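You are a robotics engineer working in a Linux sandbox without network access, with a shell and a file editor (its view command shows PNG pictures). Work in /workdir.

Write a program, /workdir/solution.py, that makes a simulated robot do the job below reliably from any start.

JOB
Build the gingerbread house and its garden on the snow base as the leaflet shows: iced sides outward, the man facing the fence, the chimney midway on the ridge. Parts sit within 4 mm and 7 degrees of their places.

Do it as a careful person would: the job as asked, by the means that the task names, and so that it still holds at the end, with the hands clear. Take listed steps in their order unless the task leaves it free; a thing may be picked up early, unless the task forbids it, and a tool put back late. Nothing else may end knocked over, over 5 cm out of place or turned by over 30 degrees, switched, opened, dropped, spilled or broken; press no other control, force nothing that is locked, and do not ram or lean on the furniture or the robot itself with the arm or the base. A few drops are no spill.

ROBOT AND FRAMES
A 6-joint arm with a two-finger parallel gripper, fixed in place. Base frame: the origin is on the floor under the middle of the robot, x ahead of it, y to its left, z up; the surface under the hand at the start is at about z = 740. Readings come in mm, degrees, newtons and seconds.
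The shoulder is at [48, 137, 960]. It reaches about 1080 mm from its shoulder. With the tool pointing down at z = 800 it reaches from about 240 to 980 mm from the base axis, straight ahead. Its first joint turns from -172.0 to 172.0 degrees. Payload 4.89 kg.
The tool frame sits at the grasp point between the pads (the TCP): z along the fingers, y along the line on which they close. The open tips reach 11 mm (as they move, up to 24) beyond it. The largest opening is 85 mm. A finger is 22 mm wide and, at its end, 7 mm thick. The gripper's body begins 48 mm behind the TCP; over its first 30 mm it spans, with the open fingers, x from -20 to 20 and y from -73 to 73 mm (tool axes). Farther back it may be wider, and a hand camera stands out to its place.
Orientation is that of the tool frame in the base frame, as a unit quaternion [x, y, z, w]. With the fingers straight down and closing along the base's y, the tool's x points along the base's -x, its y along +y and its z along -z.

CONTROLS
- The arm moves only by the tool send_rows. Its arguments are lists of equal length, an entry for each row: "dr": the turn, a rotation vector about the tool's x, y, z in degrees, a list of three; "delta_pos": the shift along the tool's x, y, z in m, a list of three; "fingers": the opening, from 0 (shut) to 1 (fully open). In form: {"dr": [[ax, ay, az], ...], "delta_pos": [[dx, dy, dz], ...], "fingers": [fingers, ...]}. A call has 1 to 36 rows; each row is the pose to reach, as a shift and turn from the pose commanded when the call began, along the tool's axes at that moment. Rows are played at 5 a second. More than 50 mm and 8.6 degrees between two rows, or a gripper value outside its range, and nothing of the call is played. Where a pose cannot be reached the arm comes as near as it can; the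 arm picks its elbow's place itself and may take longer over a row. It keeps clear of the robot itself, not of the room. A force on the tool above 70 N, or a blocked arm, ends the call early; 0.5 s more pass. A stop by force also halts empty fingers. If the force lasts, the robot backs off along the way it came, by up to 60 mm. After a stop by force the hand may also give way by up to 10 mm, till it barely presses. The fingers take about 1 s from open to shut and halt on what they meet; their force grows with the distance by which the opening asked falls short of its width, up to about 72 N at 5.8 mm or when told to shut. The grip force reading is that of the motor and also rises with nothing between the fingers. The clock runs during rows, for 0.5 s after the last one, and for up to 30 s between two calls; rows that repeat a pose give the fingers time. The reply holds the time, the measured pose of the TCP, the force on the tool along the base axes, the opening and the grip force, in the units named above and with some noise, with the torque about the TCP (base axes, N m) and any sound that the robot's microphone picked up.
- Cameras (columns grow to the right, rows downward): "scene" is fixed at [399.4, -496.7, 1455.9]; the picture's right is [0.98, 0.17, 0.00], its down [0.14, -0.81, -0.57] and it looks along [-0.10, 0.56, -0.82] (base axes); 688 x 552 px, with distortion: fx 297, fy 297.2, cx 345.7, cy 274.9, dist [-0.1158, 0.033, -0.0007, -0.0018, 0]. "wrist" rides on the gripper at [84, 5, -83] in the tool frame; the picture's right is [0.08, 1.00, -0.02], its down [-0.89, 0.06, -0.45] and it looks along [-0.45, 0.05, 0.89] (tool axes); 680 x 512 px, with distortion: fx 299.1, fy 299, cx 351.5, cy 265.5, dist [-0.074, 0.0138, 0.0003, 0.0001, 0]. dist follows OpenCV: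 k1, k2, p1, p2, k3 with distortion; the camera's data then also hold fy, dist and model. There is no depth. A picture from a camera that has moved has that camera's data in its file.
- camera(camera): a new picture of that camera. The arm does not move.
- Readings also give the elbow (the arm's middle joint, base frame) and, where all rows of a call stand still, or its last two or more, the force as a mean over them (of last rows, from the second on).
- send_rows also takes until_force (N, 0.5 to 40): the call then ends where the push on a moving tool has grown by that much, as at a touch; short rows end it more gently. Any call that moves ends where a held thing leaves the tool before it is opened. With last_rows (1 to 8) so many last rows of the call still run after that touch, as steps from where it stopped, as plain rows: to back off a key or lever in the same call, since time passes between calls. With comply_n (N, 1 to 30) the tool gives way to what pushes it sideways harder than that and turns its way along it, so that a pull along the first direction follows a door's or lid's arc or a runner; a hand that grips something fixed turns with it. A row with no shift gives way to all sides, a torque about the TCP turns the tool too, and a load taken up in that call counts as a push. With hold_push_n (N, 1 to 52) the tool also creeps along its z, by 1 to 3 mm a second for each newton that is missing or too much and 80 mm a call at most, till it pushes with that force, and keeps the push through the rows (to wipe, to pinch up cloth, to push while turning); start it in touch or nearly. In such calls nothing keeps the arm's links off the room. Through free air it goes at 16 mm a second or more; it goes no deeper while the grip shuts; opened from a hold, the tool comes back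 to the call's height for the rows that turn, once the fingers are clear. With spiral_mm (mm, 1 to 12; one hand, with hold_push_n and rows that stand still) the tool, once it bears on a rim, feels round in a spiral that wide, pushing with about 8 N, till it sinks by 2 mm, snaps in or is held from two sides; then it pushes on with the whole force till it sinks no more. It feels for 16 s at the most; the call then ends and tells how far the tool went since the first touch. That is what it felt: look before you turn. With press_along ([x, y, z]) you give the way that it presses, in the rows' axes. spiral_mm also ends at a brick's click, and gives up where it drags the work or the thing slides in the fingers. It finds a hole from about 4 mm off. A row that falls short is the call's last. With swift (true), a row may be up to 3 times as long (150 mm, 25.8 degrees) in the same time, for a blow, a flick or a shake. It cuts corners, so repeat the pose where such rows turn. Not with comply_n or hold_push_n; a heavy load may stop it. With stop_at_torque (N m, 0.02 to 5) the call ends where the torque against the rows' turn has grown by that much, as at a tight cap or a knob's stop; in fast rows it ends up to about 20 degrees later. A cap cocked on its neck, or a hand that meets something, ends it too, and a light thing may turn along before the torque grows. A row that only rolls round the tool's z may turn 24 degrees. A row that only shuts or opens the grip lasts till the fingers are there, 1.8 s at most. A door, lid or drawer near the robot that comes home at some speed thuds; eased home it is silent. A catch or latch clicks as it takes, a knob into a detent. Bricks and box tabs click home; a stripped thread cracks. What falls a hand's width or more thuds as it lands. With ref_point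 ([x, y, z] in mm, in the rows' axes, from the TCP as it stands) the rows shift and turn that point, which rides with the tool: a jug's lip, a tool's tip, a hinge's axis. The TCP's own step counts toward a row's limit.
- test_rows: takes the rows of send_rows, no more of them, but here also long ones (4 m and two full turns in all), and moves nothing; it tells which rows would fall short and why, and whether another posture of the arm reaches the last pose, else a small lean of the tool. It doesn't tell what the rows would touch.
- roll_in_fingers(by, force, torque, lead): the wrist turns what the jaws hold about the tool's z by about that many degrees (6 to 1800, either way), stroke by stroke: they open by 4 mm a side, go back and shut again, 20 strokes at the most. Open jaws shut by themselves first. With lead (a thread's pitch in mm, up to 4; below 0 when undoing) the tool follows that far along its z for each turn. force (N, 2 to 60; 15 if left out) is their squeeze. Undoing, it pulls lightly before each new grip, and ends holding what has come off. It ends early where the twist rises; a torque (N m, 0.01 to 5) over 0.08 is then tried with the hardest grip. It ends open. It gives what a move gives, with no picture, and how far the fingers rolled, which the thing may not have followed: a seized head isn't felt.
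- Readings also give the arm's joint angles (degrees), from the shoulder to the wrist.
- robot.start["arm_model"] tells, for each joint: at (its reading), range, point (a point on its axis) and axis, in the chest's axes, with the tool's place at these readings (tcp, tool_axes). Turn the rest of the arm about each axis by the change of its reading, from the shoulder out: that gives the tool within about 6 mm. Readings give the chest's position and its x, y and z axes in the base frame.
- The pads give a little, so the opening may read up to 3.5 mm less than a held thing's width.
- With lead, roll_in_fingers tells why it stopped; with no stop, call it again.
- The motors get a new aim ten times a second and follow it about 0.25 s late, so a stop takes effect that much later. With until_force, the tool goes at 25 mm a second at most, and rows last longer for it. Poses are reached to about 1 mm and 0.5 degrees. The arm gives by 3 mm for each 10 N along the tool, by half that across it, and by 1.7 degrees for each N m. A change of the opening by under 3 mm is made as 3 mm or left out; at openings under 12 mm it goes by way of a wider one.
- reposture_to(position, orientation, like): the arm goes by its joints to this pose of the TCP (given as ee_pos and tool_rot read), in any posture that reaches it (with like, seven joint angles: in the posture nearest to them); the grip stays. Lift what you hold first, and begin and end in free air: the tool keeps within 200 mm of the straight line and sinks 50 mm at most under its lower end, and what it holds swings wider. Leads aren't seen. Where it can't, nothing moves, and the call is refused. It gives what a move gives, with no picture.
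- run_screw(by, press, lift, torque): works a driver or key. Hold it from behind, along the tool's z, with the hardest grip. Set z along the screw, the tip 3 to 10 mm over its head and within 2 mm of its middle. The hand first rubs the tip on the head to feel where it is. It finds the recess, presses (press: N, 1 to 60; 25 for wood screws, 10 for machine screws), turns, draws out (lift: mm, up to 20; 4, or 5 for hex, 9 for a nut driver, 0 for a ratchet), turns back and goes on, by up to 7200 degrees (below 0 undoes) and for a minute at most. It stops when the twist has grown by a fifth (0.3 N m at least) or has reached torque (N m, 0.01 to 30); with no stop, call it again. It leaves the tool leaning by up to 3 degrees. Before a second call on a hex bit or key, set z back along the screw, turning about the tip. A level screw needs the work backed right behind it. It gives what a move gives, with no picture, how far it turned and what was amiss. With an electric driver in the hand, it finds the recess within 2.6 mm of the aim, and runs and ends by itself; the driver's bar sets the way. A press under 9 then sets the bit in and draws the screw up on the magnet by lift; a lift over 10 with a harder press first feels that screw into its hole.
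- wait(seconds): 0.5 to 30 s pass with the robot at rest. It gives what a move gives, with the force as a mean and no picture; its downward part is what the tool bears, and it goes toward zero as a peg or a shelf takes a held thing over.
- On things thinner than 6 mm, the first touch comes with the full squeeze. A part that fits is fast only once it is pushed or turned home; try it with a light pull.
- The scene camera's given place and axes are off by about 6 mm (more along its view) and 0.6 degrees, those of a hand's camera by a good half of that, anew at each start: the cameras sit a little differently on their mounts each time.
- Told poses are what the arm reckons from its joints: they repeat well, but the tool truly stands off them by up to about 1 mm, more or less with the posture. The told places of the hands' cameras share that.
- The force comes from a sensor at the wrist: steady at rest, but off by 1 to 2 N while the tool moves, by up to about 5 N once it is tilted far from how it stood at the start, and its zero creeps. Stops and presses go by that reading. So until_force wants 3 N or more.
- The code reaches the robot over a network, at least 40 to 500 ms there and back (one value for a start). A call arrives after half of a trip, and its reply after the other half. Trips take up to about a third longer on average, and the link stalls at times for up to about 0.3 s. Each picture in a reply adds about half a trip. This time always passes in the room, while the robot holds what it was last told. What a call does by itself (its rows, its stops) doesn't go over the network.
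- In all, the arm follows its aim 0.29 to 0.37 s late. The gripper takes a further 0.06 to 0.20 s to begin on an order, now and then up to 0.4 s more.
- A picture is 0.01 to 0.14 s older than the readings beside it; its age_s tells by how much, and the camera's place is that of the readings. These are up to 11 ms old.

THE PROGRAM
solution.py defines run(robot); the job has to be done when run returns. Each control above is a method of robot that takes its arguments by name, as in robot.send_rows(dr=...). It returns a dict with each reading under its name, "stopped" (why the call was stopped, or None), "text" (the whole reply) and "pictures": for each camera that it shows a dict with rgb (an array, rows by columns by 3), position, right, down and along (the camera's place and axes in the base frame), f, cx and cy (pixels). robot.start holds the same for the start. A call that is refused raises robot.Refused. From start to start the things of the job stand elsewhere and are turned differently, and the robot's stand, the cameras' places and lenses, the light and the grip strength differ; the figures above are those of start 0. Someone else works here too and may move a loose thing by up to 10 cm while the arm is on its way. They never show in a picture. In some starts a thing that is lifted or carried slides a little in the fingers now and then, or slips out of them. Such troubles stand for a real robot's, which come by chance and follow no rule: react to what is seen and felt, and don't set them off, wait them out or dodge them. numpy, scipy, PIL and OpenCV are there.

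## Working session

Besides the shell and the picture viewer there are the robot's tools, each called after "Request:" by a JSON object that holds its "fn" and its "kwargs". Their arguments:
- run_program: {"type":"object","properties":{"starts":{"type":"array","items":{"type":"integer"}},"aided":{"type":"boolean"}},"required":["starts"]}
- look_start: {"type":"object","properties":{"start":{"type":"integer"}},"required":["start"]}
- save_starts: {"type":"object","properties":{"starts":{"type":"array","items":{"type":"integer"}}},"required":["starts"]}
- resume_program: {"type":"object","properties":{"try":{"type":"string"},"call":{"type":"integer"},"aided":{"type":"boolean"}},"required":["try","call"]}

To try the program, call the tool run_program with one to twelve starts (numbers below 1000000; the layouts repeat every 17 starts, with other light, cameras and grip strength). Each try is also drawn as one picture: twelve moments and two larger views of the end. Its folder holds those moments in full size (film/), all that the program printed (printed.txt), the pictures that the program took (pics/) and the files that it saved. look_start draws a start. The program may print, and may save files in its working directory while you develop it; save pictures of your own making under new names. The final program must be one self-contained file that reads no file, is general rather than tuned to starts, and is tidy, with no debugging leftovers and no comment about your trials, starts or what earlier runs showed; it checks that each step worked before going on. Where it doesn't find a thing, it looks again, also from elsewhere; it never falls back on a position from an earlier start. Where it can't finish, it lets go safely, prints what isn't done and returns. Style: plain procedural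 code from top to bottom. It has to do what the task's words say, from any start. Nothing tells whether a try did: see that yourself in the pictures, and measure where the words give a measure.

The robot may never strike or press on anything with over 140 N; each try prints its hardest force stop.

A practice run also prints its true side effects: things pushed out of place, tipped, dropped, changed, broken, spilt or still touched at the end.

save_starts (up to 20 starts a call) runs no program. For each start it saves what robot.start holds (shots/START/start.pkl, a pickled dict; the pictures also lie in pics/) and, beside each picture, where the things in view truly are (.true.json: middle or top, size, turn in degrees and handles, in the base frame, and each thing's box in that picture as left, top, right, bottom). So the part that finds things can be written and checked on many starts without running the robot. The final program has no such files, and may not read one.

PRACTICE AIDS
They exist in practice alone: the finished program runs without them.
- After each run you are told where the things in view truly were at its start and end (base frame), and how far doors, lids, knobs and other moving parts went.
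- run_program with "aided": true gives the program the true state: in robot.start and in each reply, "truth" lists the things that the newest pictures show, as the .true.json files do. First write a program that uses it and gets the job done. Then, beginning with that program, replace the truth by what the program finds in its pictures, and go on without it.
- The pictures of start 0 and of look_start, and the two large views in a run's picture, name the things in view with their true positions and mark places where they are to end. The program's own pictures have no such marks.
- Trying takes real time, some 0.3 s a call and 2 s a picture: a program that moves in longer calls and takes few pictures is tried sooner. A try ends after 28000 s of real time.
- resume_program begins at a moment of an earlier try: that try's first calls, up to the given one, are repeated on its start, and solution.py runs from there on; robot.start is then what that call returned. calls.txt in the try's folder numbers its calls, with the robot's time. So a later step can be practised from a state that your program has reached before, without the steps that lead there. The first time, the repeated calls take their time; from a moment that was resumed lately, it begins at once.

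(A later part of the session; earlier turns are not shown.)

```bash
cd /workdir && cat dev/p1_motion.py dev/p2_shapes.py
```

```text
"""Build the gingerbread house and its garden on the snow base.

All things are known by their shapes, up to one common scale. They are found by
fitting the edges of these shapes to pictures of the hand's camera. Each part is
looked at, gripped, looked at in the hand, set in by touch and checked in its place.

Lengths are in mm and angles in degrees; poses are 4x4 matrices in the base frame.
"""
from functools import lru_cache
from itertools import product
from types import SimpleNamespace

import cv2
import numpy as np
from scipy import ndimage
from scipy.spatial.transform import Rotation

# What is known about the robot and the room; run() fills it.
W = SimpleNamespace()


# ---------------------------------------------------------------- poses

def shift(x=0.0, y=0.0, z=0.0):
    pose = np.eye(4)
    pose[:3, 3] = x, y, z
    return pose


def turn(x=0.0, y=0.0, z=0.0):
    """The turn about the rotation vector (x, y, z)."""
    pose = np.eye(4)
    pose[:3, :3] = cv2.Rodrigues(np.radians([x, y, z]))[0]
    return pose


def inv(pose):
    return np.linalg.inv(pose)


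def apply(pose, points):
    return np.asarray(points, float) @ pose[:3, :3].T + pose[:3, 3]


def norm(vectors):
    return np.sqrt(np.einsum("...i,...i", vectors, vectors))


def unit(vectors):
    return vectors / (norm(vectors)[..., None] + 1e-12)


def rotvec(pose):
    return Rotation.from_matrix(pose[:3, :3]).as_rotvec(degrees=True)


def gap(a, b):
    """The distance and the angle between two poses."""
    return norm(a[:3, 3] - b[:3, 3]), norm(rotvec(inv(a) @ b))


def sind(angle):
    return np.sin(np.radians(angle))


def cosd(angle):
    return np.cos(np.radians(angle))


def atand(y, x):
    return np.degrees(np.arctan2(y, x))


# ---------------------------------------------------------------- the arm

SHOULDER = np.array([60.0, 0.0, 960.0])
UPPER_ARM, FOREARM, WRIST_SIDE, WRIST_LINK, HAND_LENGTH = 425.0, 392.0, 134.0, 100.0, 242.0
STRETCH, FOLD, SPIN_RANGE = 813.0, 190.0, 167.0
OPEN = 85.0
DOWN = np.diag([-1.0, 1.0, -1.0, 1.0])


def arm_coords(pose):
    """A tool pose as (swing, radius, height, pitch, roll, spin), which follow the joints."""
    wrist = pose[:3, 3] - HAND_LENGTH * pose[:3, 2] - SHOULDER
    side = min(1.0, WRIST_SIDE / norm(wrist[:2]))
    swing = atand(wrist[1], wrist[0]) - np.degrees(np.arcsin(side))
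    local = turn(z=-swing) @ shift(-SHOULDER[0]) @ pose
    pitch = atand(local[0, 2], -local[2, 2])
    roll = np.degrees(np.arcsin(np.clip(local[1, 2], -1, 1)))
    spin = atand(local[1, 0], local[1, 1])
    return np.array([swing, local[0, 3], local[2, 3], pitch, roll, spin])


def arm_pose(coords):
    swing, radius, height, pitch, roll, spin = coords
    place = shift(radius, WRIST_SIDE + HAND_LENGTH * sind(roll), height)
    return (shift(SHOULDER[0]) @ turn(z=swing) @ place
            @ turn(y=-pitch) @ turn(x=roll) @ turn(z=-spin) @ DOWN)


def forearm_end(coords):
    """Where the forearm ends, outward and upward from the shoulder."""
    _, radius, height, pitch, roll, _ = coords
    length = HAND_LENGTH * cosd(roll)
    return np.array([radius - length * sind(pitch) - WRIST_LINK * cosd(pitch),
                     height - SHOULDER[2] + length * cosd(pitch) - WRIST_LINK * sind(pitch)])


def reachable(pose):
    coords = arm_coords(pose)
    return (FOLD < norm(forearm_end(coords)) <= STRETCH
            and abs(coords[4]) < 72 and abs(coords[5]) < SPIN_RANGE)


def within_reach(coords):
    """The same arm coordinates, drawn in or pushed out as far as the arm's length needs."""
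    out, up = forearm_end(coords)
    least, most = (np.sqrt(max(span ** 2 - up ** 2, 0.0)) for span in (FOLD + 1, STRETCH - 0.1))
    return np.add(coords, [0, np.clip(out, max(least, 100), most) - out, 0, 0, 0, 0])


def bearing(point):
    return atand(point[1] - SHOULDER[1], point[0] - SHOULDER[0])


# ---------------------------------------------------------------- moving

def take_reading(reply):
    W.tool = shift(*reply["ee_pos"])
    W.tool[:3, :3] = Rotation.from_quat(reply["tool_rot"]).as_matrix()
    W.width = reply["grip_width"]
    W.force = np.array(reply.get("mean force", reply["wrist_force"]))


def line(start, end, step=40.0, angle_step=7.0):
    """Poses along the straight way between two poses, without the first."""
    distance, angle = gap(start, end)
    count = max(1, int(np.ceil(max(distance / step, angle / angle_step))))
    move, spin = end[:3, 3] - start[:3, 3], rotvec(inv(start) @ end)
    return [shift(*move * part) @ start @ turn(*spin * part)
            for part in np.arange(1, count + 1) / count]


def follow(poses, **options):
    """Play poses as rows. False if a force or the arm's limits ended the move early."""
    for first in range(0, len(poses), 36):
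        rows = [inv(W.tool) @ pose for pose in poses[first:first + 36]]
        reply = W.robot.send_rows(dr=[rotvec(row).tolist() for row in rows],
                                  delta_pos=[(row[:3, 3] / 1000).tolist() for row in rows],
                                  fingers=[W.opening / OPEN] * len(rows), **options)
        take_reading(reply)
        distance, angle = gap(W.tool, poses[first + len(rows) - 1])
        if reply["stopped"] or distance > 8 or angle > 1.5:
            return False
    return True


# ---------------------------------------------------------------- solids

UPRIGHT = turn(x=90)
SIDEWAYS = turn(z=90) @ turn(x=90)


def box(width, depth, x=0.0, y=0.0):
    return np.array([(-1, -1), (1, -1), (1, 1), (-1, 1)]) * (width / 2, depth / 2) + (x, y)


def arc(radius, x=0.0, y=0.0, start=0.0, end=342.0, count=20):
    angles = np.linspace(start, end, count)
    return np.c_[x + radius * cosd(angles), y + radius * sind(angles)]


def mirrored(*half):
    """A whole outline from its right half, given from bottom to top."""
    return np.array([*half, *[(-x, y) for x, y in half[::-1] if x > 1e-6]], float)


def solid(outline, holes, colour, frame):
    """What prisms and turned solids share: a map of the distance from their outline."""
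    step = max(0.4, np.ptp(outline, axis=0).max() / 350)
    corner = outline.min(0) - 3
    inside = np.zeros(((np.ptp(outline, axis=0) + 6) / step).astype(int)[::-1] + 1, np.uint8)
    for ring, value in [(outline, 1), *[(hole, 0) for hole in holes]]:
        cv2.fillPoly(inside, [np.round((ring - corner) / step).astype(np.int32)], value)
    depth = np.maximum(ndimage.distance_transform_edt(inside) - 1, 0)
    field = (ndimage.distance_transform_edt(1 - inside) - depth) * step
    return SimpleNamespace(field=field, corner=corner, step=step, colour=colour,
                           frame=frame, unframe=inv(frame))


def prism(outline, low, high, colour=None, holes=(), frame=np.eye(4), scale=1.0):
    """An anticlockwise outline drawn out along z.

    Each sample of its edges holds a point, a direction and the normals of the two faces.
    """
    outline, low, high = np.array(outline) * scale, low * scale, high * scale
    holes = [np.array(hole)[::-1] * scale for hole in holes]
    piece = solid(outline, holes, colour, frame)
    spacing = max(1.5, np.ptp(outline, axis=0).max() / 80)
    up, edges = np.array([0.0, 0.0, 1.0]), []

    def add_edge(start, end, face, other_face):
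        count = max(1, round(norm(end - start) / spacing))
        for part in (np.arange(count) + 0.5) / count:
            edges.append([start + (end - start) * part, unit(end - start), face, other_face])

    for ring in [outline, *holes]:
        ring = np.c_[ring, np.zeros(len(ring))]
        outward = unit(np.cross(np.roll(ring, -1, axis=0) - ring, up))
        for k, point in enumerate(ring):
            add_edge(ring[k - 1] + high * up, point + high * up, outward[k - 1], up)
            add_edge(ring[k - 1] + low * up, point + low * up, outward[k - 1], -up)
            if np.cross(outward[k - 1], outward[k]) @ up > 0:
                add_edge(point + low * up, point + high * up, outward[k - 1], outward[k])
    piece.edges = np.array(edges) @ frame[:3, :3].T
    piece.edges[:, 0] += frame[:3, 3]
    cells = np.argwhere(piece.field < max(-2.5, 0.6 * piece.field.min()))
    cells = cells[np.random.default_rng(0).choice(len(cells), 40)]
    spots = cells[:, ::-1] * piece.step + piece.corner
    piece.skin = apply(frame, np.c_[spots, np.tile([low, high], 20)])
    piece.bounds = np.array([[*outline.min(0), low], [*outline.max(0), high]])
    piece.turned = False
    return piece


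def lathe(profile, colour=None, scale=1.0):
    """A profile of (radius, z), from bottom to top, turned about z."""
    profile = np.array(profile) * scale
    piece = solid(mirrored(*profile), [], colour, np.eye(4))
    meridian = []
    for start, end in zip(profile, profile[1:]):
        count = max(1, round(norm(end - start) / 1.5))
        across, up = unit(end - start)
        for part in (np.arange(count) + 0.5) / count:
            radius, z = start + (end - start) * part
            meridian.append([(radius, 0, z), (0, 1, 0), (up, 0, -across), (up, 0, -across)])
    piece.edges = np.concatenate([np.array(meridian) @ turn(z=angle)[:3, :3].T
                                  for angle in range(0, 360, 8)])
    radius, low, high = profile[:, 0].max(), profile[0, 1], profile[-1, 1]
    heights = np.linspace(min((low + high) / 2, high - 1.4 * radius), high - 0.5 * radius, 20)
    piece.skin = np.c_[arc(0.4 * radius, end=2600), heights]
    piece.bounds = np.array([[-radius, -radius, low], [radius, radius, high]])
    piece.turned = True
    return piece


def piece_distance(piece, points):
    """The signed distance of points, given in the piece's own frame, from its surface."""
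    flat = points[..., :2]
    if piece.turned:
        flat = np.stack([norm(flat), points[..., 2]], axis=-1)
    cells = (flat - piece.corner) / piece.step
    kept = np.clip(cells, 0, np.array(piece.field.shape[::-1]) - 1)
    index = np.round(kept).astype(int)
    distance = piece.field[index[..., 1], index[..., 0]] + norm(cells - kept) * piece.step
    if piece.turned:
        return distance
    beyond = np.maximum(piece.bounds[0, 2] - points[..., 2], points[..., 2] - piece.bounds[1, 2])
    return np.where((distance > 0) & (beyond > 0),
                    np.hypot(distance, beyond), np.maximum(distance, beyond))


def distance_to(thing, points):
    local = apply(inv(thing.pose), points)
    return np.min([piece_distance(piece, apply(piece.unframe, local))
                   for piece in thing.shape], axis=0)


def hidden_by(thing, points, eye, margin):
    """Which points the thing, grown by margin, hides from the eye."""
    hidden = np.zeros(len(points), bool)
    for piece in thing.shape:
        unplace = piece.unframe @ inv(thing.pose)
        start = apply(unplace, points)
        way = apply(unplace, eye) - start + 1e-9
        crossings = (piece.bounds[:, None] + [[[-margin]], [[margin]]] - start) / way
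        enter = np.maximum(crossings.min(0).max(1), 0)
        leave = np.minimum(crossings.max(0).min(1), 1)
        near = np.flatnonzero((enter < leave) & ~hidden)
        if len(near):
            parts = np.linspace(enter[near], leave[near], 14)[..., None]
            hidden[near] = piece_distance(piece, start[near] + parts * way[near]).min(0) < margin
    return hidden


# ---------------------------------------------------------------- the hand's shape

def tip_reach(width):
    """How far the fingertips stand beyond the tool's point at this opening."""
    return float(np.interp(width, [10, 20, 40, 60, 85], [24.7, 24.5, 22.9, 19.4, 11.3]))


@lru_cache(maxsize=None)
def hand_shape(width):
    y, z = width / 2, tip_reach(width)
    knuckle = np.array([min(63 + width / 7, 71), -65 - width * 0.29])
    pad = [(y, z), (y, z - 38), (y + 13.5, z - 42), (y + 13.5, z - 8), (y + 7, z - 7), (y + 7, z)]
    joint = [(y + 2, z - 38), (y + 2, z - 58), (y + 31, z - 58), (y + 29, z - 46), (y + 13, z - 40)]
    links = [(y + 2, z - 48), (6, -55), (20, -100), (42, -100), knuckle - (3, 12),
             knuckle + (1, 2), (y + 31, z - 52)]
    camera = [(37, -118), (37, -127), (73, -121), (101, -109), (91, -86), (63, -97)]
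    pieces = [prism(outline, -half, half, frame=turn(z=side) @ SIDEWAYS)
              for side in (0, 180) for outline, half in ((pad, 11), (joint, 14), (links, 19.5))]
    return pieces + [
        prism(mirrored((43, -110), (43, -85), (18, -49)), -20, 20, frame=SIDEWAYS),
        prism(arc(39, end=330, count=12), -200, -103),
        prism(box(22, 38, -46), -125, -86),
        prism(camera, -20, 20, frame=UPRIGHT)]


@lru_cache(maxsize=None)
def hand_points(width):
    """Points on the hand's surface, and the room that each needs; least at the fingertips."""
    hand = SimpleNamespace(pose=np.eye(4), shape=hand_shape(width))
    lattice = np.mgrid[-60:101:10, -70:71:10, -200:-30:10].reshape(3, -1).T
    faces = lattice[abs(distance_to(hand, lattice) + 4) < 5]
    points = np.concatenate([*[piece.edges[:, 0] for piece in hand.shape], faces])
    spacing = np.select([points[:, 2:] > tip_reach(width) - 9, points[:, 2:] > -36], [2.5, 5.0], 10.0)
    points = points[np.unique(np.c_[np.round(points / spacing), spacing], axis=0, return_index=True)[1]]
    return points, np.interp(tip_reach(width) - points[:, 2], [10, 60, 110], [0, 1.5, 6])


def edge_points(shape):
    points = np.concatenate([piece.edges[:, 0] for piece in shape])
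    return points[::len(points) // 300 + 1]


# ---------------------------------------------------------------- the kit

SLOPE = 40.0
APEX = 72 + 55 * sind(SLOPE) / cosd(SLOPE)
BASE_TOP, BASE_FLOOR, RACK_TOP, RACK_FLOOR = 17.0, 6.0, 14.0, 4.0
HOUSE_Y = 48.0
RACK_ROWS = (-57.0, -19.0, 19.0, 57.0)
GUMDROP_HOLES = ((0, -38), (0, -68), (0, -98))
POP_HOLES = ((-46, -48), (-100, -52))
POP_STICK = 55.0


def on_slope(down, out):
    """A gable's point, so far down from the apex and so far out from the slope."""
    return down * cosd(SLOPE) + out * sind(SLOPE), APEX - down * sind(SLOPE) + out * cosd(SLOPE)


def kit_shapes(scale):
    """The shapes of all things. Flat parts stand in their xz plane, with the icing toward -y."""
    def slab(outline, low, high, colour, holes=()):
        return prism(outline, low, high, colour, holes, scale=scale)

    def flat(outline, thickness, colour, holes=()):
        return [prism(outline, -thickness / 2, thickness / 2, colour, holes, UPRIGHT, scale)]

    slots = [box(111, 8, 0, HOUSE_Y + 55), box(111, 8, 0, HOUSE_Y - 55), box(33, 8, 88, -52)]
    for side in (-1, 1):
        slots += [box(8, 95, 51.5 * side, HOUSE_Y), box(21, 7, 108 * side, HOUSE_Y),
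                  box(65, 8, 58 * side, -102)]
    slots += [arc(8.8, *hole) for hole in GUMDROP_HOLES]
    slots += [arc(3.5, *hole, end=324, count=10) for hole in POP_HOLES]
    peg = [on_slope(*p) for p in ((59.2, 0), (59.2, 10), (57, 13.4), (48, 13.4), (45.8, 10), (45.8, 0))]
    gable = mirrored((55, 0), (55, 72), *peg, (0, APEX))
    door = mirrored((12.5, 13), *arc(12.5, 0, 40, 0, 90, 5))
    fence = mirrored((32, 0), (32, 35), (24, 44), (16, 35), (8, 44), (0, 35))
    lower_tree = mirrored((10, 0), (10, 20), (28.5, 20), (15, 40), (22.5, 40), (12.4, 57.5),
                          (16.3, 57.5), (6.5, 72), (5.5, 72), (3.5, 68), (3.5, 47.5))
    upper_tree = mirrored((3.5, 30), (3.5, 0), (28.5, 0), (17, 22.3), (22.5, 22.3),
                          (12.8, 40), (16, 40), (0, 70))
    man = mirrored((16, 0), (15, 12), (10.5, 26), (9.7, 40.3),
                   *arc(5.2, 19, 45.5, -90, 90, 5), (7, 51), *arc(10, 0, 64, -60, 90, 8))
    return {
        "base": [slab(box(277, 237), 6, BASE_TOP, "white", slots),
                 slab(box(288, 248), 0, 6, None)],
        "wall rack": [slab(box(127, 144), 0, RACK_TOP, None)],
        "figure rack": [slab(box(171, 144), 0, RACK_TOP, None)],
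        "gable": flat(gable, 7, "brown"),
        "window gable": flat(gable, 7, "brown", [box(22, 24, 0, 55)]),
        "door gable": flat(gable, 7, "brown", [door]),
        "side wall": flat(box(94, 70, 0, 35), 7, "brown"),
        "fence": flat(fence, 7, "brown"),
        "man": flat(man, 7, "brown"),
        "lower tree": flat(lower_tree, 6, "green"),
        "upper tree": flat(upper_tree, 6, "green"),
        "roof": [slab(box(143.5, 82.4), 0, 7, "brown", [box(10, 15, x, -10) for x in (-55, 55)]),
                 slab(box(22, 22, 0, -4.7), 7, 21.4, "pink"),
                 slab(box(138, 3, 0, -37), 7, 8.5, "white")],
        "chimney": [*flat(mirrored((0, 11.4), (13.6, 0), (15.7, 0), (15.7, 38)), 24, "brown"),
                    slab(box(33.2, 25.8), 38, 41.2, "white")],
        "pop": [lathe(arc(11, 0, POP_STICK, -90, 90, 23), "pink", scale),
                lathe([(0, 0), *arc(1, 2, 1, -90, 0, 4), (3, POP_STICK - 11)], "white", scale)],
        **{colour + " gumdrop": [lathe([(0, 0), *arc(1, 7, 1, -90, 0, 10), *arc(8, 0, 16, 0, 90, 12)],
                                       colour, scale)] for colour in ("red", "yellow", "purple")},
    }
```

```bash
cd /workdir && cat dev/p3_vision.py dev/p4_finding.py
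```

```text
# ---------------------------------------------------------------- pictures

def new_thing(kind, pose, shape=None):
    shape = shape or W.shapes[kind]
    corners = np.concatenate([apply(piece.frame, piece.bounds) for piece in shape])
    return SimpleNamespace(kind=kind, pose=pose, shape=shape, radius=norm(np.ptp(corners, axis=0)) / 2,
                           middle=(corners.min(axis=0) + corners.max(axis=0)) / 2)


def middle_of(thing):
    return apply(thing.pose, thing.middle)


def without(things, unwanted):
    return [thing for thing in things if not any(thing is other for other in unwanted)]


def as_picture(data, hand=None):
    """A camera's data in the form used here; hand is the hand as it stood, for its own camera."""
    told = shift(*data["position"])
    axes = np.array([data["right"], data["down"], data["along"]]).T
    told[:3, :3] = Rotation.from_matrix(axes).as_matrix()
    return SimpleNamespace(
        told=told, hand=hand, cache={},
        rgb=cv2.GaussianBlur(np.asarray(data["rgb"], np.float32), (0, 0), 0.7),
        focal=np.array([data["f"], data.get("fy", data["f"])]),
        centre=np.array([data["cx"], data["cy"]]),
        dist=np.array(data.get("dist", np.zeros(5)), float))


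def camera_of(picture):
    return picture.told @ W.mount_error if picture.hand else picture.told


def project(picture, points, camera=None):
    """The pixels of points; those that the lens can't see lie far outside the picture."""
    local = apply(inv(camera_of(picture) if camera is None else camera), points)
    depth = np.maximum(local[..., 2], 1e-3)
    x, y = local[..., 0] / depth, local[..., 1] / depth
    k1, k2, p1, p2, k3 = picture.dist
    rr = np.minimum(x * x + y * y, 4.0)
    gain = 1 + rr * (k1 + rr * (k2 + rr * k3))
    bent = np.stack([x * gain + 2 * p1 * x * y + p2 * (rr + 2 * x * x),
                     y * gain + 2 * p2 * x * y + p1 * (rr + 2 * y * y)], axis=-1)
    return np.where(rr[..., None] < 4.0, bent * picture.focal + picture.centre, -999.0)


def sample(image, pixels):
    """The image's values at pixels, for an array of pixels of any shape."""
    flat = pixels.reshape(-1, 2).astype(np.float32)
    grid = np.pad(flat, ((0, 512 - len(flat) % 512), (0, 0))).reshape(-1, 512, 2)
    values = cv2.remap(image, grid, None, cv2.INTER_LINEAR, borderMode=cv2.BORDER_REPLICATE)
    values = values.reshape(-1, *image.shape[2:])[:len(flat)]
    return values.reshape(pixels.shape[:-1] + image.shape[2:])


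def in_frame(picture, pixels, border=5):
    size = np.array(picture.rgb.shape[1::-1])
    return ((pixels > border) & (pixels < size - 1 - border)).all(axis=-1)


def in_sight(picture, points, owner=None, others=()):
    """Which points the picture shows, past their owner, the other things and the hand."""
    seen = in_frame(picture, project(picture, points))
    eye = camera_of(picture)[:3, 3]
    screens = [(thing, 0.8) for thing in others if thing is not owner]
    screens += [(thing, margin) for thing, margin in ((owner, -0.4), (picture.hand, 1.5)) if thing]
    for thing, margin in screens:
        if seen.any():
            seen[seen] = ~hidden_by(thing, points[seen], eye, margin)
    return seen


def visible_edges(picture, things, others=()):
    """Points, directions and weights of the edges of things that the picture should show."""
    eye, found = camera_of(picture)[:3, 3], []
    for thing in things:
        rows = []
        for piece in thing.shape:
            points, along, face, other_face = np.moveaxis(piece.edges @ thing.pose[:3, :3].T, 1, 0)
            points = points + thing.pose[:3, 3]
            view = unit(eye - points)
            facing = np.sort([(face * view).sum(1), (other_face * view).sum(1)], axis=0)
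            if piece.turned:
                keep, weight = abs(facing[0]) < 0.07, np.ones(len(points))
                along = unit(np.cross(face, view))
            else:
                keep = (facing[1] > 0.04) & (abs((along * view).sum(1)) < 0.985)
                weight = np.where(facing[0] < 0.04, 1.0, 0.25) * norm(np.cross(along, view))
            rows.append(np.c_[points, along, weight][keep])
        rows = np.concatenate(rows)
        found.append(rows[in_sight(picture, rows[:, :3], thing, [*things, *others])])
    found = np.concatenate(found)
    return found[:, :3], found[:, 3:6], found[:, 6]


def edge_normals(picture, points, along):
    direction = unit(project(picture, points + 0.5 * along) - project(picture, points))
    return direction[:, ::-1] * (1, -1)


# ---------------------------------------------------------------- fitting edges

FAINT = 0.03


def nearest_edges(picture, pixels, normals, radius):
    """For each pixel, the offset along its normal to the likeliest edge, and that edge's clarity."""
    steps = np.arange(-int(radius) - 3, int(radius) + 4)
    sideways = normals[:, ::-1] * (1, -1)
    grid = (pixels[:, None, None] + steps[:, None, None] * normals[:, None, None]
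            + np.array([[-1.3], [0], [1.3]]) * sideways[:, None, None])
    profile = sample(picture.rgb, grid).mean(axis=2)
    slope = norm(profile[:, 2:] - profile[:, :-2]) / 2
    before, peak, after = slope[:, :-2], slope[:, 1:-1], slope[:, 2:]
    offsets = steps[2:-2] + np.clip(0.5 * (before - after) / (before - 2 * peak + after - 1e-6), -1, 1)
    contrast = peak / (norm(profile[:, 2:-2]) + 35) * ((peak >= before) & (peak > after))
    best = np.argmax(np.sqrt(contrast) * np.exp(-(offsets / radius) ** 2), axis=1)
    offsets, contrast = offsets[np.arange(len(best)), best], contrast[np.arange(len(best)), best]
    return offsets, contrast ** 2 / (contrast ** 2 + FAINT ** 2)


def fit_edges(pictures, edges, pixels_for, values, spread, radii):
    """Adjust values till pixels_for(picture, points, values) lie on edges in the pictures.

    spread tells how far from zero each value is likely to be, and radii how far to look for
    edges in each round. Returns the values and the share of the edges that were found.
    """
    free = np.flatnonzero(spread)
    prior = np.diag(1 / np.array(spread, float)[free] ** 2)
    nudges = np.eye(len(values))[free] * 0.01
    normals = [edge_normals(picture, points, along) for picture, (points, along, _) in zip(pictures, edges)]
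    weights = np.concatenate([weight for _, _, weight in edges])
    values, share = np.array(values, float), 0.0
    for radius in radii if weights.sum() > 3 else ():
        slopes, found = [], []
        for picture, (points, _, _), normal in zip(pictures, edges, normals):
            pixels = pixels_for(picture, points, values)
            slopes.append([((pixels_for(picture, points, values + nudge) - pixels) * normal).sum(1) * 100
                           for nudge in nudges])
            found.append(nearest_edges(picture, pixels, normal, radius))
        slopes = np.concatenate(slopes, axis=1).T
        offsets, clarity = np.concatenate(found, axis=1)
        step = np.zeros(len(free))
        for tolerance in (radius, radius / 2, radius / 3, radius / 3):
            trust = weights * clarity / (1 + ((offsets - slopes @ step) / tolerance) ** 2) ** 2
            weighted = slopes.T * trust / max(1.0, radius / 2) ** 2
            step = np.linalg.solve(weighted @ slopes + prior, weighted @ offsets - prior @ values[free])
        values[free] += step
        share = np.average(clarity * np.exp(-((offsets - slopes @ step) / 1.3) ** 2), weights=weights)
    return values, share


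def nudged(frame, values):
    """The move that shifts and turns things by six values, taken in the given frame."""
    return frame @ shift(*values[:3]) @ turn(*values[3:6]) @ inv(frame)


def moved(things, move):
    return [new_thing(thing.kind, move @ thing.pose, thing.shape) for thing in things]


def refine(things, pictures, spread, others=(), frame=None, radius=5.0):
    """The small common move that makes things fit the pictures, and how well they then fit."""
    frame = things[0].pose if frame is None else frame
    values, others = np.zeros(6), without(others, things)
    for radii in ((radius, radius * 0.6), (max(2.0, radius * 0.4), 2.0, 1.5)):
        move = nudged(frame, values)
        edges = [visible_edges(picture, moved(things, move), others) for picture in pictures]

        def pixels_for(picture, points, trial):
            return project(picture, apply(nudged(frame, trial) @ inv(move), points))

        values, share = fit_edges(pictures, edges, pixels_for, values, spread, radii)
    return nudged(frame, values), share


def edge_maps(picture, blur):
    """For each of eight directions, how clear an edge with that normal runs near each pixel."""
    if ("edges", blur) not in picture.cache:
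        dx, dy = (cv2.Sobel(picture.rgb, cv2.CV_32F, *order) / 8 for order in ((1, 0), (0, 1)))
        level = (norm(picture.rgb) + 35) ** 2
        even, odd = (dx * dx - dy * dy).sum(2) / level, (2 * dx * dy).sum(2) / level
        scale = np.hypot(even, odd) + (1.3 * FAINT) ** 2
        disc = cv2.getStructuringElement(cv2.MORPH_ELLIPSE, (2 * blur - 1,) * 2)
        maps = []
        for angle in range(0, 360, 45):
            agree = np.maximum((even * float(cosd(angle)) + odd * float(sind(angle))) / scale, 0)
            maps.append(cv2.GaussianBlur(cv2.dilate(agree ** 2, disc), (0, 0), 0.6 * blur))
        maps = np.array(maps) - 0.5 * np.roll(maps, 4, axis=0)
        picture.cache["edges", blur] = (maps * 120).astype(np.int8)
    return picture.cache["edges", blur]


def search(things, pictures, moves, shifts, others=(), blur=3):
    """Try each move of the things with each shift; for each move, its best score and whole move."""
    results, others = [], without(others, things)
    for move in moves:
        total, weight_sum = np.zeros(len(shifts)), 10.0
        for picture in pictures:
            points, along, weight = visible_edges(picture, moved(things, move), others)
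            some = slice(None, None, len(points) // 150 + 1)
            points, along, weight = points[some], along[some], weight[some]
            normals = edge_normals(picture, points, along)
            bins = np.round(atand(normals[:, 1], normals[:, 0]) / 22.5).astype(int) % 8
            pixels = project(picture, points + shifts[:, None])
            inside = in_frame(picture, pixels, 0)
            pixels = np.round(pixels * inside[..., None]).astype(int)
            total += (edge_maps(picture, blur)[bins, pixels[..., 1], pixels[..., 0]] * inside) @ weight
            weight_sum += weight.sum()
        results.append((total.max() / weight_sum / 120, shift(*shifts[total.argmax()]) @ move))
    return sorted(results, key=lambda result: -result[0])


def disc_of_shifts(radius, step, axes=np.eye(3)[:2]):
    ticks = np.arange(-(radius // step), radius // step + 1) * step
    grid = np.array(list(product(ticks, ticks)))
    return grid[norm(grid) <= radius + step / 2] @ axes


# ---------------------------------------------------------------- finding the base

def rays(picture, pixels):
    """The directions in which pixels look."""
    bent = (np.reshape(pixels, (-1, 1, 2)) - picture.centre) / picture.focal
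    straight = cv2.undistortPoints(bent, np.eye(3), picture.dist)[:, 0]
    return np.c_[straight, np.ones(len(straight))] @ camera_of(picture)[:3, :3].T


def on_level(picture, pixels, height):
    eye, ways = camera_of(picture)[:3, 3], rays(picture, pixels)
    return eye + ways * (height - eye[2]) / np.minimum(ways[:, 2:], -0.05)


def white_plates(picture):
    """Poses and scales of bright patches that are shaped like the base's top."""
    whiteness = picture.rgb.min(axis=2)
    for level in np.linspace(0.45, 0.85, 5) * np.percentile(whiteness, 99):
        mask = cv2.morphologyEx((whiteness > level).astype(np.uint8), cv2.MORPH_OPEN, np.ones((3, 3)))
        for contour in cv2.findContours(mask, cv2.RETR_LIST, cv2.CHAIN_APPROX_NONE)[0]:
            if len(contour) > 150:
                outline = on_level(picture, contour, W.table + BASE_TOP)[:, :2].astype(np.float32)
                middle, sides, angle = cv2.minAreaRect(outline)
                scales = np.sort(sides) / (237, 277)
                filled = cv2.contourArea(outline) / (np.prod(sides) + 1)
                if abs(scales - 1).max() < 0.2 and filled > 0.75:
                    pose = shift(*middle, W.table) @ turn(z=angle + 90 * (sides[0] < sides[1]))
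                    yield filled - 2 * np.ptp(scales), pose, scales.mean()


def calibrate(pose, scale, pictures, rounds=((18, 14, 11, 9), (8, 6, 5, 4), (3, 2, 2, 1.5))):
    """Fit the base's pose, the kit's scale and the camera's seat on the hand, all at once."""
    seat = W.mount_error
    for radii in rounds:
        base = new_thing("base", pose, kit_shapes(scale)["base"])

        def pixels_for(picture, points, trial):
            points = apply(nudged(pose, trial) @ pose, apply(inv(pose), points) * (1 + trial[6] / 100))
            return project(picture, points, picture.told @ seat @ shift(*trial[7:10]) @ turn(*trial[10:]))

        values, share = fit_edges(pictures, [visible_edges(picture, [base]) for picture in pictures],
                                  pixels_for, np.zeros(13), [20, 20, 20, 0, 0, 5, 5, 5, 5, 5, 1, 1, 1], radii)
        pose, scale = nudged(pose, values) @ pose, scale * (1 + values[6] / 100)
        seat = seat @ shift(*values[7:10]) @ turn(*values[10:])
    return share, pose, scale, seat


# ---------------------------------------------------------------- depth

def depth_points(left, right):
    """Points and their colours from two pictures side by side, in the left camera's frame."""
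    camera, other = camera_of(left), camera_of(right)
    baseline = norm(other[:3, 3] - camera[:3, 3])
    across = unit(other[:3, 3] - camera[:3, 3])
    down = unit(np.cross(camera[:3, 2], across))
    columns, rows = np.meshgrid(np.arange(-440, 360), np.arange(-260, 260))
    ways = np.dstack([columns / 300, rows / 300, np.ones(rows.shape)]) @ [across, down, np.cross(across, down)]
    images, usable = [], []
    for picture in (left, right):
        pixels = project(picture, camera_of(picture)[:3, 3] + ways)
        images.append(sample(picture.rgb, pixels).astype(np.uint8))
        usable.append(in_frame(picture, pixels, 2) & (sample(hand_mask(picture), pixels) == 0))
    matcher = cv2.StereoSGBM_create(8, 96, 5, 500, 2400, 1, 31, 12, 80, 1, cv2.STEREO_SGBM_MODE_SGBM_3WAY)
    disparity = matcher.compute(*images) / 16
    partner = np.clip(np.arange(rows.shape[1]) - disparity, 0, None).astype(int)
    good = (disparity > 12) & usable[0] & np.take_along_axis(usable[1], partner, axis=1)
    return ways[good] * (300 * baseline / disparity[good, None]) @ camera[:3, :3], images[0][good]


def hand_mask(picture):
    if "hand" not in picture.cache:
        mask = np.zeros(picture.rgb.shape[:2], np.uint8)
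        for piece in picture.hand.shape:
            pixels = project(picture, apply(picture.hand.pose, piece.edges[:, 0]))
            if (pixels[:, 0] > -999).any():
                cv2.fillConvexPoly(mask, cv2.convexHull(pixels[pixels[:, 0] > -999].astype(np.int32)), 1)
        picture.cache["hand"] = cv2.dilate(mask, np.ones((17, 17)))
    return picture.cache["hand"]
```

```bash
cd /workdir && cat dev/p5_things.py dev/p6_travel.py
```

```text
# ---------------------------------------------------------------- colours

# Shares of red, green and blue under white light, how far they may stray, and the least brightness.
COLOURS = {"white": ((0.335, 0.335, 0.33), 0.04, 0.6),
           "pink": ((0.42, 0.265, 0.315), 0.055, 0.45),
           "green": ((0.32, 0.48, 0.20), 0.09, 0.08),
           "brown": ((0.54, 0.31, 0.15), 0.12, 0.05),
           "red": ((0.61, 0.19, 0.20), 0.12, 0.25),
           "yellow": ((0.50, 0.40, 0.10), 0.08, 0.42),
           "purple": ((0.34, 0.22, 0.44), 0.12, 0.15)}


def measure_white(pictures):
    points = apply(W.base.pose, W.base.shape[0].skin[1::2])
    colours = np.concatenate([sample(picture.rgb, project(picture, points))[in_sight(picture, points)]
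                              for picture in pictures])
    unclipped = colours[colours.max(axis=1) <= np.percentile(colours.max(axis=1), 25)]
    return np.median(unclipped / unclipped[:, 1:2], axis=0) * np.median(colours[:, 1])


def likeness(colours, name):
    """How well colours agree with a named one, from 0 to 1."""
    shares, stray, least = COLOURS[name]
    balanced = colours / W.white + 0.005
    total = balanced.sum(axis=-1)
    tint, named = balanced / total[..., None] - 1 / 3, np.subtract(shares, 1 / 3)
    if name not in ("white", "pink"):
        tint *= np.minimum(1, norm(named) / (norm(tint) + 1e-6))[..., None]
    return np.exp(-(norm(tint - named) / stray) ** 2) * np.minimum(total / (3 * least), 1) ** 3


def colour_fit(things, pictures, others=()):
    """How well the pictures show the colours of things where they would be."""
    seen = {}
    for picture, thing in product(pictures, things):
        for piece in thing.shape:
            if piece.colour:
                points = apply(thing.pose, piece.skin)
                owner = None if piece.turned else thing
                points = points[in_sight(picture, points, owner, without([*things, *others], [thing]))]
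                colours = sample(picture.rgb, project(picture, points))
                seen.setdefault(piece.colour, []).extend(likeness(colours, piece.colour))
    return np.mean([np.sum(values) / (len(values) + 2) for values in seen.values()])


# ---------------------------------------------------------------- maps of the table

CELL = 4.0
GRID = np.dstack(np.meshgrid(np.arange(-100, 1300, CELL), np.arange(-1200, 1200, CELL), indexing="ij"))


def cells_of(points):
    index = np.round((points[..., :2] - GRID[0, 0]) / CELL).astype(int)
    index = np.clip(index, 0, np.array(GRID.shape[:2]) - 1)
    return index[..., 0], index[..., 1]


def level(height):
    return np.dstack([GRID, np.broadcast_to(height, GRID.shape[:2])])


def height_map(clouds):
    """The heights over the table that at least two clouds of depth points agree on."""
    maps = np.zeros((len(clouds) + 2, *GRID.shape[:2]), np.float32)
    for heights, (picture, points, _) in zip(maps, clouds):
        points = apply(camera_of(picture), points)
        np.maximum.at(heights, cells_of(points), points[:, 2] - W.table)
    return ndimage.median_filter(np.sort(maps, axis=0)[-2], 3)


def colour_map(pictures, colour, height):
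    """How much each cell at that height shows the colour; near pictures count most."""
    spots = level(height)
    total, weight_sum = np.zeros(GRID.shape[:2]), np.full(GRID.shape[:2], 0.03)
    for picture in pictures:
        distance = norm(spots - camera_of(picture)[:3, 3])
        near = distance < 700
        pixels = project(picture, spots[near])
        weight = in_frame(picture, pixels) * (sample(hand_mask(picture), pixels) == 0)
        weight = weight * (400 / np.maximum(distance[near], 300)) ** 6
        total[near] += weight * likeness(sample(picture.rgb, pixels), colour)
        weight_sum[near] += weight
    return total / weight_sum


def peaks(field, radius, count):
    """The places of the clearest spots of about that radius in a map."""
    blobs = (ndimage.gaussian_filter(field, 0.5 * radius / CELL)
             - ndimage.gaussian_filter(field, 1.5 * radius / CELL))
    tops = (blobs == ndimage.maximum_filter(blobs, int(3 * radius / CELL))) & (blobs > 0.03)
    return GRID[tops][np.argsort(-blobs[tops])[:count]]


def find_leaflets(clouds):
    """The leaflets, which are white sheets that lean back by 30 degrees, as things to keep clear of."""
    points = np.concatenate([apply(camera_of(picture), points[likeness(1.5 * colours, "white") > 0.4])
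                             for picture, points, colours in clouds]) - (0, 0, W.table)
    points = np.unique(np.round(points[(points[:, 2] > 35) & (points[:, 2] < 240)] / 5), axis=0) * 5
    leaflets = []
    while len(points) > 400 and len(leaflets) < 3:
        sheets = []
        for yaw in range(-100, 100):
            foot = points @ (cosd(yaw), sind(yaw), -sind(30) / cosd(30))
            counts, bounds = np.histogram(foot, np.arange(0, 1400, 3))
            middle = bounds[ndimage.uniform_filter(counts, 3).argmax()] + 1.5
            sheets.append((abs(foot - middle) < 5, yaw, middle))
        on_sheet, yaw, foot = max(sheets, key=lambda sheet: sheet[0].sum())
        counts, bounds = np.histogram(points[on_sheet] @ (sind(yaw), -cosd(yaw), 0), range(-1500, 1500, 10))
        stretches = ndimage.label(ndimage.binary_closing(counts > 5, iterations=2))[0]
        stretch = stretches == np.bincount(stretches, counts * (stretches > 0)).argmax()
        if counts[stretch].sum() < 300 or points[on_sheet, 2].std() < 20:
            break
        sides = bounds[:-1][stretch].min() - 5, bounds[1:][stretch].max() + 5
        shape = [prism([(-4, 0), (170, 0), (170, 300)], *sides, frame=UPRIGHT)]
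        leaflets.append(new_thing("leaflet", turn(z=yaw) @ shift(foot, 0, W.table), shape))
        points = points[distance_to(leaflets[-1], points + (0, 0, W.table)) > 40]
    return leaflets


# ---------------------------------------------------------------- finding the parts

RACKED = {"wall rack": [("side wall", 0, -57), ("side wall", 0, -19), ("gable", 0, 19), ("gable", 0, 57)],
          "figure rack": [("fence", -45, -57), ("fence", -45, -19), ("man", 45, -19),
                          ("lower tree", -45, 19), ("lower tree", -45, 57),
                          ("upper tree", 45, 19), ("upper tree", 45, 57)]}

# The spot by which each loose thing is noticed: its colour, its radius and its place on the thing.
SPOTS = {"wall rack": (None, 60, (0, 0, 50)),
         "figure rack": ("green", 70, (-5, 38, 45)),
         "roof": ("pink", 11, (0, -4.7, 20)),
         "chimney": ("white", 14, (0, 0, 40)),
         "pop": ("pink", 10, (0, 0, POP_STICK)),
         **{colour + " gumdrop": (colour, 8, (0, 0, 14)) for colour in ("red", "yellow", "purple")}}

ON_TABLE = (6, 6, 0.5, 0.2, 0.2, 6)


def resting_poses(kind):
    """The ways in which a thing may rest on a level top at z = 0."""
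    def lifted(height, tilt):
        return shift(z=height * W.scale) @ tilt

    if kind == "pop":
        return [lifted(11, turn(x=tilt)) @ shift(z=-POP_STICK * W.scale) for tilt in (81.5, 100)]
    if kind == "chimney":
        return [np.eye(4), lifted(12.5, turn(x=90)), lifted(16, turn(y=90))]
    if "gumdrop" in kind:
        return [np.eye(4), lifted(8, turn(x=90))]
    return [np.eye(4)]


def group_at(kind, pose):
    """A thing, followed by the parts that stand in it if it is a rack."""
    return [new_thing(kind, pose)] + [
        new_thing(part, pose @ shift(x * W.scale, y * W.scale, RACK_FLOOR * W.scale))
        for part, x, y in RACKED.get(kind, [])]


def best_pictures(pictures, point, others, count):
    around = point + 12 * np.array([(0, 0, 1), (1, 1, 0), (1, -1, 0), (-1, 1, 0), (-1, -1, 0)])
    seeing = [picture for picture in pictures if in_sight(picture, around, None, others).mean() > 0.5]
    return sorted(seeing, key=lambda picture: norm(camera_of(picture)[:3, 3] - point))[:count]


def fit_at(kind, rest, place, pictures, others):
    """The best fit of a resting thing with its spot near a place: its score and its group."""
    _, radius, spot = SPOTS[kind]
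    spot = apply(rest, np.multiply(spot, W.scale))
    pivot = shift(*place, spot[2])
    group = group_at(kind, shift(*place - spot[:2]) @ rest)
    pictures = best_pictures(pictures, pivot[:3, 3], others, 5)
    if not pictures:
        return 0.0, group
    step = {"chimney": 15, "roof": 6, "pop": 8}.get(kind, 30 if "gumdrop" in kind else 8)
    yaws = [0] if "gumdrop" in kind and rest[2, 2] > 0.9 else range(0, 360, step)
    moves = [pivot @ turn(z=yaw) @ inv(pivot) for yaw in yaws]
    shifts = disc_of_shifts(0.75 * radius, 2 + radius / 25)
    usual = np.interp(norm(place - W.base.pose[:2, 3]), (600, 900), (1, 0.6))
    usual *= 1 if kind == "pop" or rest[2, 2] > 0.9 else 0.85
    fits = []
    for _, move in search(group, pictures[:3], moves, shifts, others)[:4]:
        trial = moved(group, move)
        nudge, share = refine(trial, pictures, ON_TABLE, others, move @ pivot)
        trial = moved(trial, nudge)
        fits.append((usual * share * np.sqrt(colour_fit(trial, pictures, others)), trial))
    return max(fits, key=lambda fit: fit[0])


def candidates(kind, pictures, others):
    """Fits of a kind of thing at the places where its spot may show, the best first."""
    colour, radius, spot = SPOTS[kind]
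    rests = [shift(z=W.table) @ rest for rest in resting_poses(kind)]
    height = apply(rests[0], np.multiply(spot, W.scale))[2]
    field = colour_map(pictures, colour, height) if colour else 1.0 * (abs(W.heights - 90) < 45)
    places = [place for place in peaks(field, radius, 12)
              if all(distance_to(thing, [(*place, height)])[0] > 3 for thing in others)]
    fits = []
    for place in places[:6]:
        fits.append(max((fit_at(kind, rest, place, pictures, others) for rest in rests),
                        key=lambda fit: fit[0]))
        if fits[-1][0] > 0.48 and "gumdrop" not in kind:
            break
    return sorted(fits, key=lambda fit: -fit[0])


def update_clutter():
    """Take the known things out of the map of heights; what is left, widened, is clutter."""
    W.heights[W.heights < 26] = 0
    for thing in W.things:
        raised = np.nonzero(W.heights)
        rises = np.arange(5, 290 if thing.kind == "leaflet" else 110, 20)
        columns = level(W.table)[raised] + rises[:, None, None] * (0, 0, 1)
        W.heights[raised] *= distance_to(thing, columns).min(axis=0) > 22
    W.clutter = ndimage.maximum_filter(ndimage.grey_opening(W.heights, 2), 5)


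# ---------------------------------------------------------------- keeping clear

class Trouble(Exception):
    """A step did not work."""


ROOMY = 25.0


def arm_points(tool):
    """Points along the wrist's links and the forearm."""
    coords = arm_coords(tool)
    end = forearm_end(coords)
    bend = np.clip((norm(end) ** 2 + UPPER_ARM ** 2 - FOREARM ** 2) / (2 * norm(end) * UPPER_ARM), -1, 1)
    rise = atand(end[1], end[0]) + np.degrees(np.arccos(bend))
    corners = apply(shift(*SHOULDER) @ turn(z=coords[0]), [
        (UPPER_ARM * cosd(rise), 0, UPPER_ARM * sind(rise)), (end[0], 0, end[1]), (end[0], WRIST_SIDE, end[1])])
    corners = np.r_[corners, apply(tool, [(0, 0, -HAND_LENGTH), (0, 0, -200)])]
    return np.linspace(corners[:-1], corners[1:], 9).reshape(-1, 3)


def clearance(tool, width, things, load=None):
    """How far the arm, the hand and a load, as points in the tool's frame, stay from everything."""
    points, room = hand_points(round(width))
    links = arm_points(tool)
    load = np.empty((0, 3)) if load is None else load
    points = np.r_[apply(tool, points), links, apply(tool, load)]
    room = np.r_[room, np.full(len(links), 68.0), np.zeros(len(load))]
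    height = points[:, 2] - room - W.table
    least = min(ROOMY, height.min(), max(3.0, (height - W.clutter[cells_of(points)]).min()))
    for thing in things:
        near = norm(points - middle_of(thing)) < room + (thing.radius + max(least, 0))
        if near.any():
            least = min(least, (distance_to(thing, points[near]) - room[near]).min())
    return least


def surroundings():
    return without(W.things, [W.held])


def load_points():
    return apply(inv(W.grip), edge_points(W.held.shape)) if W.held else None


# ---------------------------------------------------------------- getting about

def sweep(start, end):
    """Poses that take the arm evenly from one set of arm coordinates to another."""
    for count in range(1, 300):
        poses = [arm_pose(within_reach(coords)) for coords in np.linspace(start, end, count + 1)]
        steps = (gap(a, b) for a, b in zip(poses, poses[1:]))
        if all(distance < 35 and angle < 7 for distance, angle in steps):
            return poses[1:] + poses[-1:]
    raise Trouble("there is no smooth way there")


def travel(target):
    """Go to a pose in free air, over whatever is in the way."""
    start, end = arm_coords(W.tool), arm_coords(target)
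    things, load, width = surroundings(), load_points(), max(W.width, W.opening)
    wanted = min(20, *(clearance(pose, width, things, load) - 1.5 for pose in (W.tool, target)))
    ways = []
    for height in np.arange(max(start[2], end[2]), max(start[2], end[2], W.table + 430) + 1, 30):
        corners = [start, *[np.r_[coords[:2], height, coords[3:]] for coords in (start, end)], end]
        poses = [pose for a, b in zip(corners, corners[1:]) if abs(a - b).max() > 0.1 for pose in sweep(a, b)]
        room = min((clearance(pose, width, things, load) for pose in poses), default=ROOMY)
        ways.append((room, poses + [target]))
        if room >= wanted:
            break
    room, poses = max(ways, key=lambda way: way[0])
    if room < min(wanted, 2) or not follow(poses):
        raise Trouble("the arm's way is blocked")


def glide(target, step=15.0, **options):
    return follow(line(W.tool, target, step), **options)


def settle(target):
    """Go straight to a near pose and take out what is left of the arm's error."""
    for _ in range(4):
        distance, angle = gap(W.tool, target)
        if distance < 0.25 and angle < 0.2:
            break
        if not glide(target):
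            raise Trouble("the hand was stopped")


def set_fingers(opening):
    if abs(opening - W.opening) > 0.5:
        W.opening = float(np.clip(opening, 0, OPEN))
        follow([W.tool] * 3)


# ---------------------------------------------------------------- looking

def take_picture():
    hand = new_thing("hand", W.tool, hand_shape(round(W.width))[:-1])
    if W.held:
        W.held.pose = W.tool @ inv(W.grip)
    return as_picture(W.robot.camera(camera="wrist")["pictures"]["wrist"], hand)


def view_of(point, distance, pitch, roll, spin):
    """Arm coordinates from which the hand's camera sees a point past the fingers."""
    spot = apply(W.mount, distance * unit(np.array([0, -0.15, 1])))
    coords = np.array([bearing(point), 600, 900, pitch, roll, spin], float)
    for _ in range(8):
        miss = apply(turn(z=-coords[0]), point - apply(arm_pose(coords), spot))
        coords[:3] += atand(miss[1], norm((point - SHOULDER)[:2])), miss[0], miss[2]
    return coords


def roomy_pose(coords):
    """The nearest pose, inward and upward, at which the open hand has ample room; or None."""
    for back in range(0, 161, 20):
        pose = arm_pose(within_reach(np.add(coords, [0, -0.6 * back, back, 0, 0, 0])))
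        if reachable(pose) and clearance(pose, OPEN, W.things) >= ROOMY:
            return pose
    return None


def pictures_from(views):
    pictures = []
    for pose in map(roomy_pose, views):
        if pose is not None:
            travel(pose)
            set_fingers(OPEN)
            pictures.append(take_picture())
    return pictures


def scan(swings, radius, pitch=0):
    """Take pairs of pictures from high up, and note their depth points."""
    for swing in swings:
        for left in pictures_from([(swing, radius, W.table + 330, pitch, 0, 0)]):
            travel(shift(*40 * left.told[:3, 0]) @ W.tool)
            W.clouds.append((left, *depth_points(left, take_picture())))
    W.things = [thing for thing in W.things if thing.kind != "leaflet"] + find_leaflets(W.clouds)
    W.heights = height_map(W.clouds)
    update_clutter()


def look_at(point, distance=230, count=2):
    spin = float(np.clip(arm_coords(W.tool)[5], -150, 150))
    leans = [(5, -12), (5, 12), (25, 0), (-15, 0)][:count]
    return pictures_from([view_of(point, distance, pitch, roll, spin) for pitch, roll in leans])


# ---------------------------------------------------------------- the survey

BASE_VIEWS = ((300, 0, 0, 0), (280, 22, 0, 0), (250, 0, -20, 80), (250, 15, 0, 160),
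              (250, -20, 0, 0), (250, 0, 20, -80), (250, 0, 0, -160))


def best_plate(pictures):
    plates = [plate for picture in pictures for plate in white_plates(picture)]
    return max(plates, key=lambda plate: plate[0])[1:] if plates else None


def find_base():
    """Scan the table, find the base and set the camera right by it."""
    plate = best_plate([as_picture(W.robot.camera(camera="scene")["pictures"]["scene"])])
    middle = bearing((plate[0] if plate else W.tool)[:3, 3])
    for aside in (0, 50, -50):
        scan(middle + aside + np.array([-65, -38, -11, 16]), 430)
        scan(middle + aside + np.array([28, 10, -8, -26, -44, -62]), 750)
        pictures = [cloud[0] for cloud in W.clouds]
        plate = best_plate(pictures)
        if plate:
            pose, scale = plate
            pictures += pictures_from([view_of(apply(pose, (0, 0, 40)), *view) for view in BASE_VIEWS])
            fits = [calibrate(pose @ turn(z=half_turn), scale, pictures) for half_turn in (0, 180)]
            share, pose, scale, seat = max(fits, key=lambda fit: fit[0])
            if share > 0.58:
                W.mount_error, W.scale, W.table, W.shapes = seat, scale, pose[2, 3], kit_shapes(scale)
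                W.base = new_thing("base", pose)
                W.white = measure_white(pictures)
                W.things, W.built = [W.base, *find_leaflets(W.clouds)], [W.base]
                W.heights = height_map(W.clouds)
                update_clutter()
                return pictures
    raise Trouble("the snow base was not found")


def find(kind, pictures):
    """A further thing of that kind, as its group, or None. Doubtful places get a close look."""
    fits = candidates(kind, pictures, W.things)
    scores = [fit[0] for fit in fits] + [0, 0]
    note("find", kind, scores[:3], fits[0][1][0].pose[:3, 3] if fits else "")  # DEV
    if scores[0] > 0.33 and scores[0] - scores[1] > 0.27:
        return fits[0][1]
    closer = []
    for score, group in fits[:3]:
        if score > max(0.12, scores[0] - 0.27):
            spot = apply(group[0].pose, np.multiply(SPOTS[kind][2], W.scale))
            views = look_at(spot, 200 + SPOTS[kind][1], 3)
            closer += [fit_at(kind, shift(z=W.table) @ rest, spot[:2], views, W.things)
                       for rest in resting_poses(kind)]
    score, group = max(closer, key=lambda fit: fit[0], default=(0, None))
    note("closer", [fit[0] for fit in closer])  # DEV
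    return group if score > 0.35 else None


def find_parts(pictures):
    missing = ["wall rack", "figure rack", "roof", "roof", "chimney", "pop", "pop",
               "red gumdrop", "yellow gumdrop", "purple gumdrop"]
    swings = bearing(W.base.pose[:3, 3]) + np.arange(-80, 51, 18)
    for further in ([], [(swing, 760, W.table + 260, 25, 0, 160) for swing in swings],
                    [(swing, 400, W.table + 260, -10, 0, 0) for swing in swings[::-1]]):
        if missing:
            pictures += pictures_from(further)
        for kind in list(missing):
            group = find(kind, pictures)
            if group:
                W.things += group
                missing.remove(kind)
                update_clutter()
```

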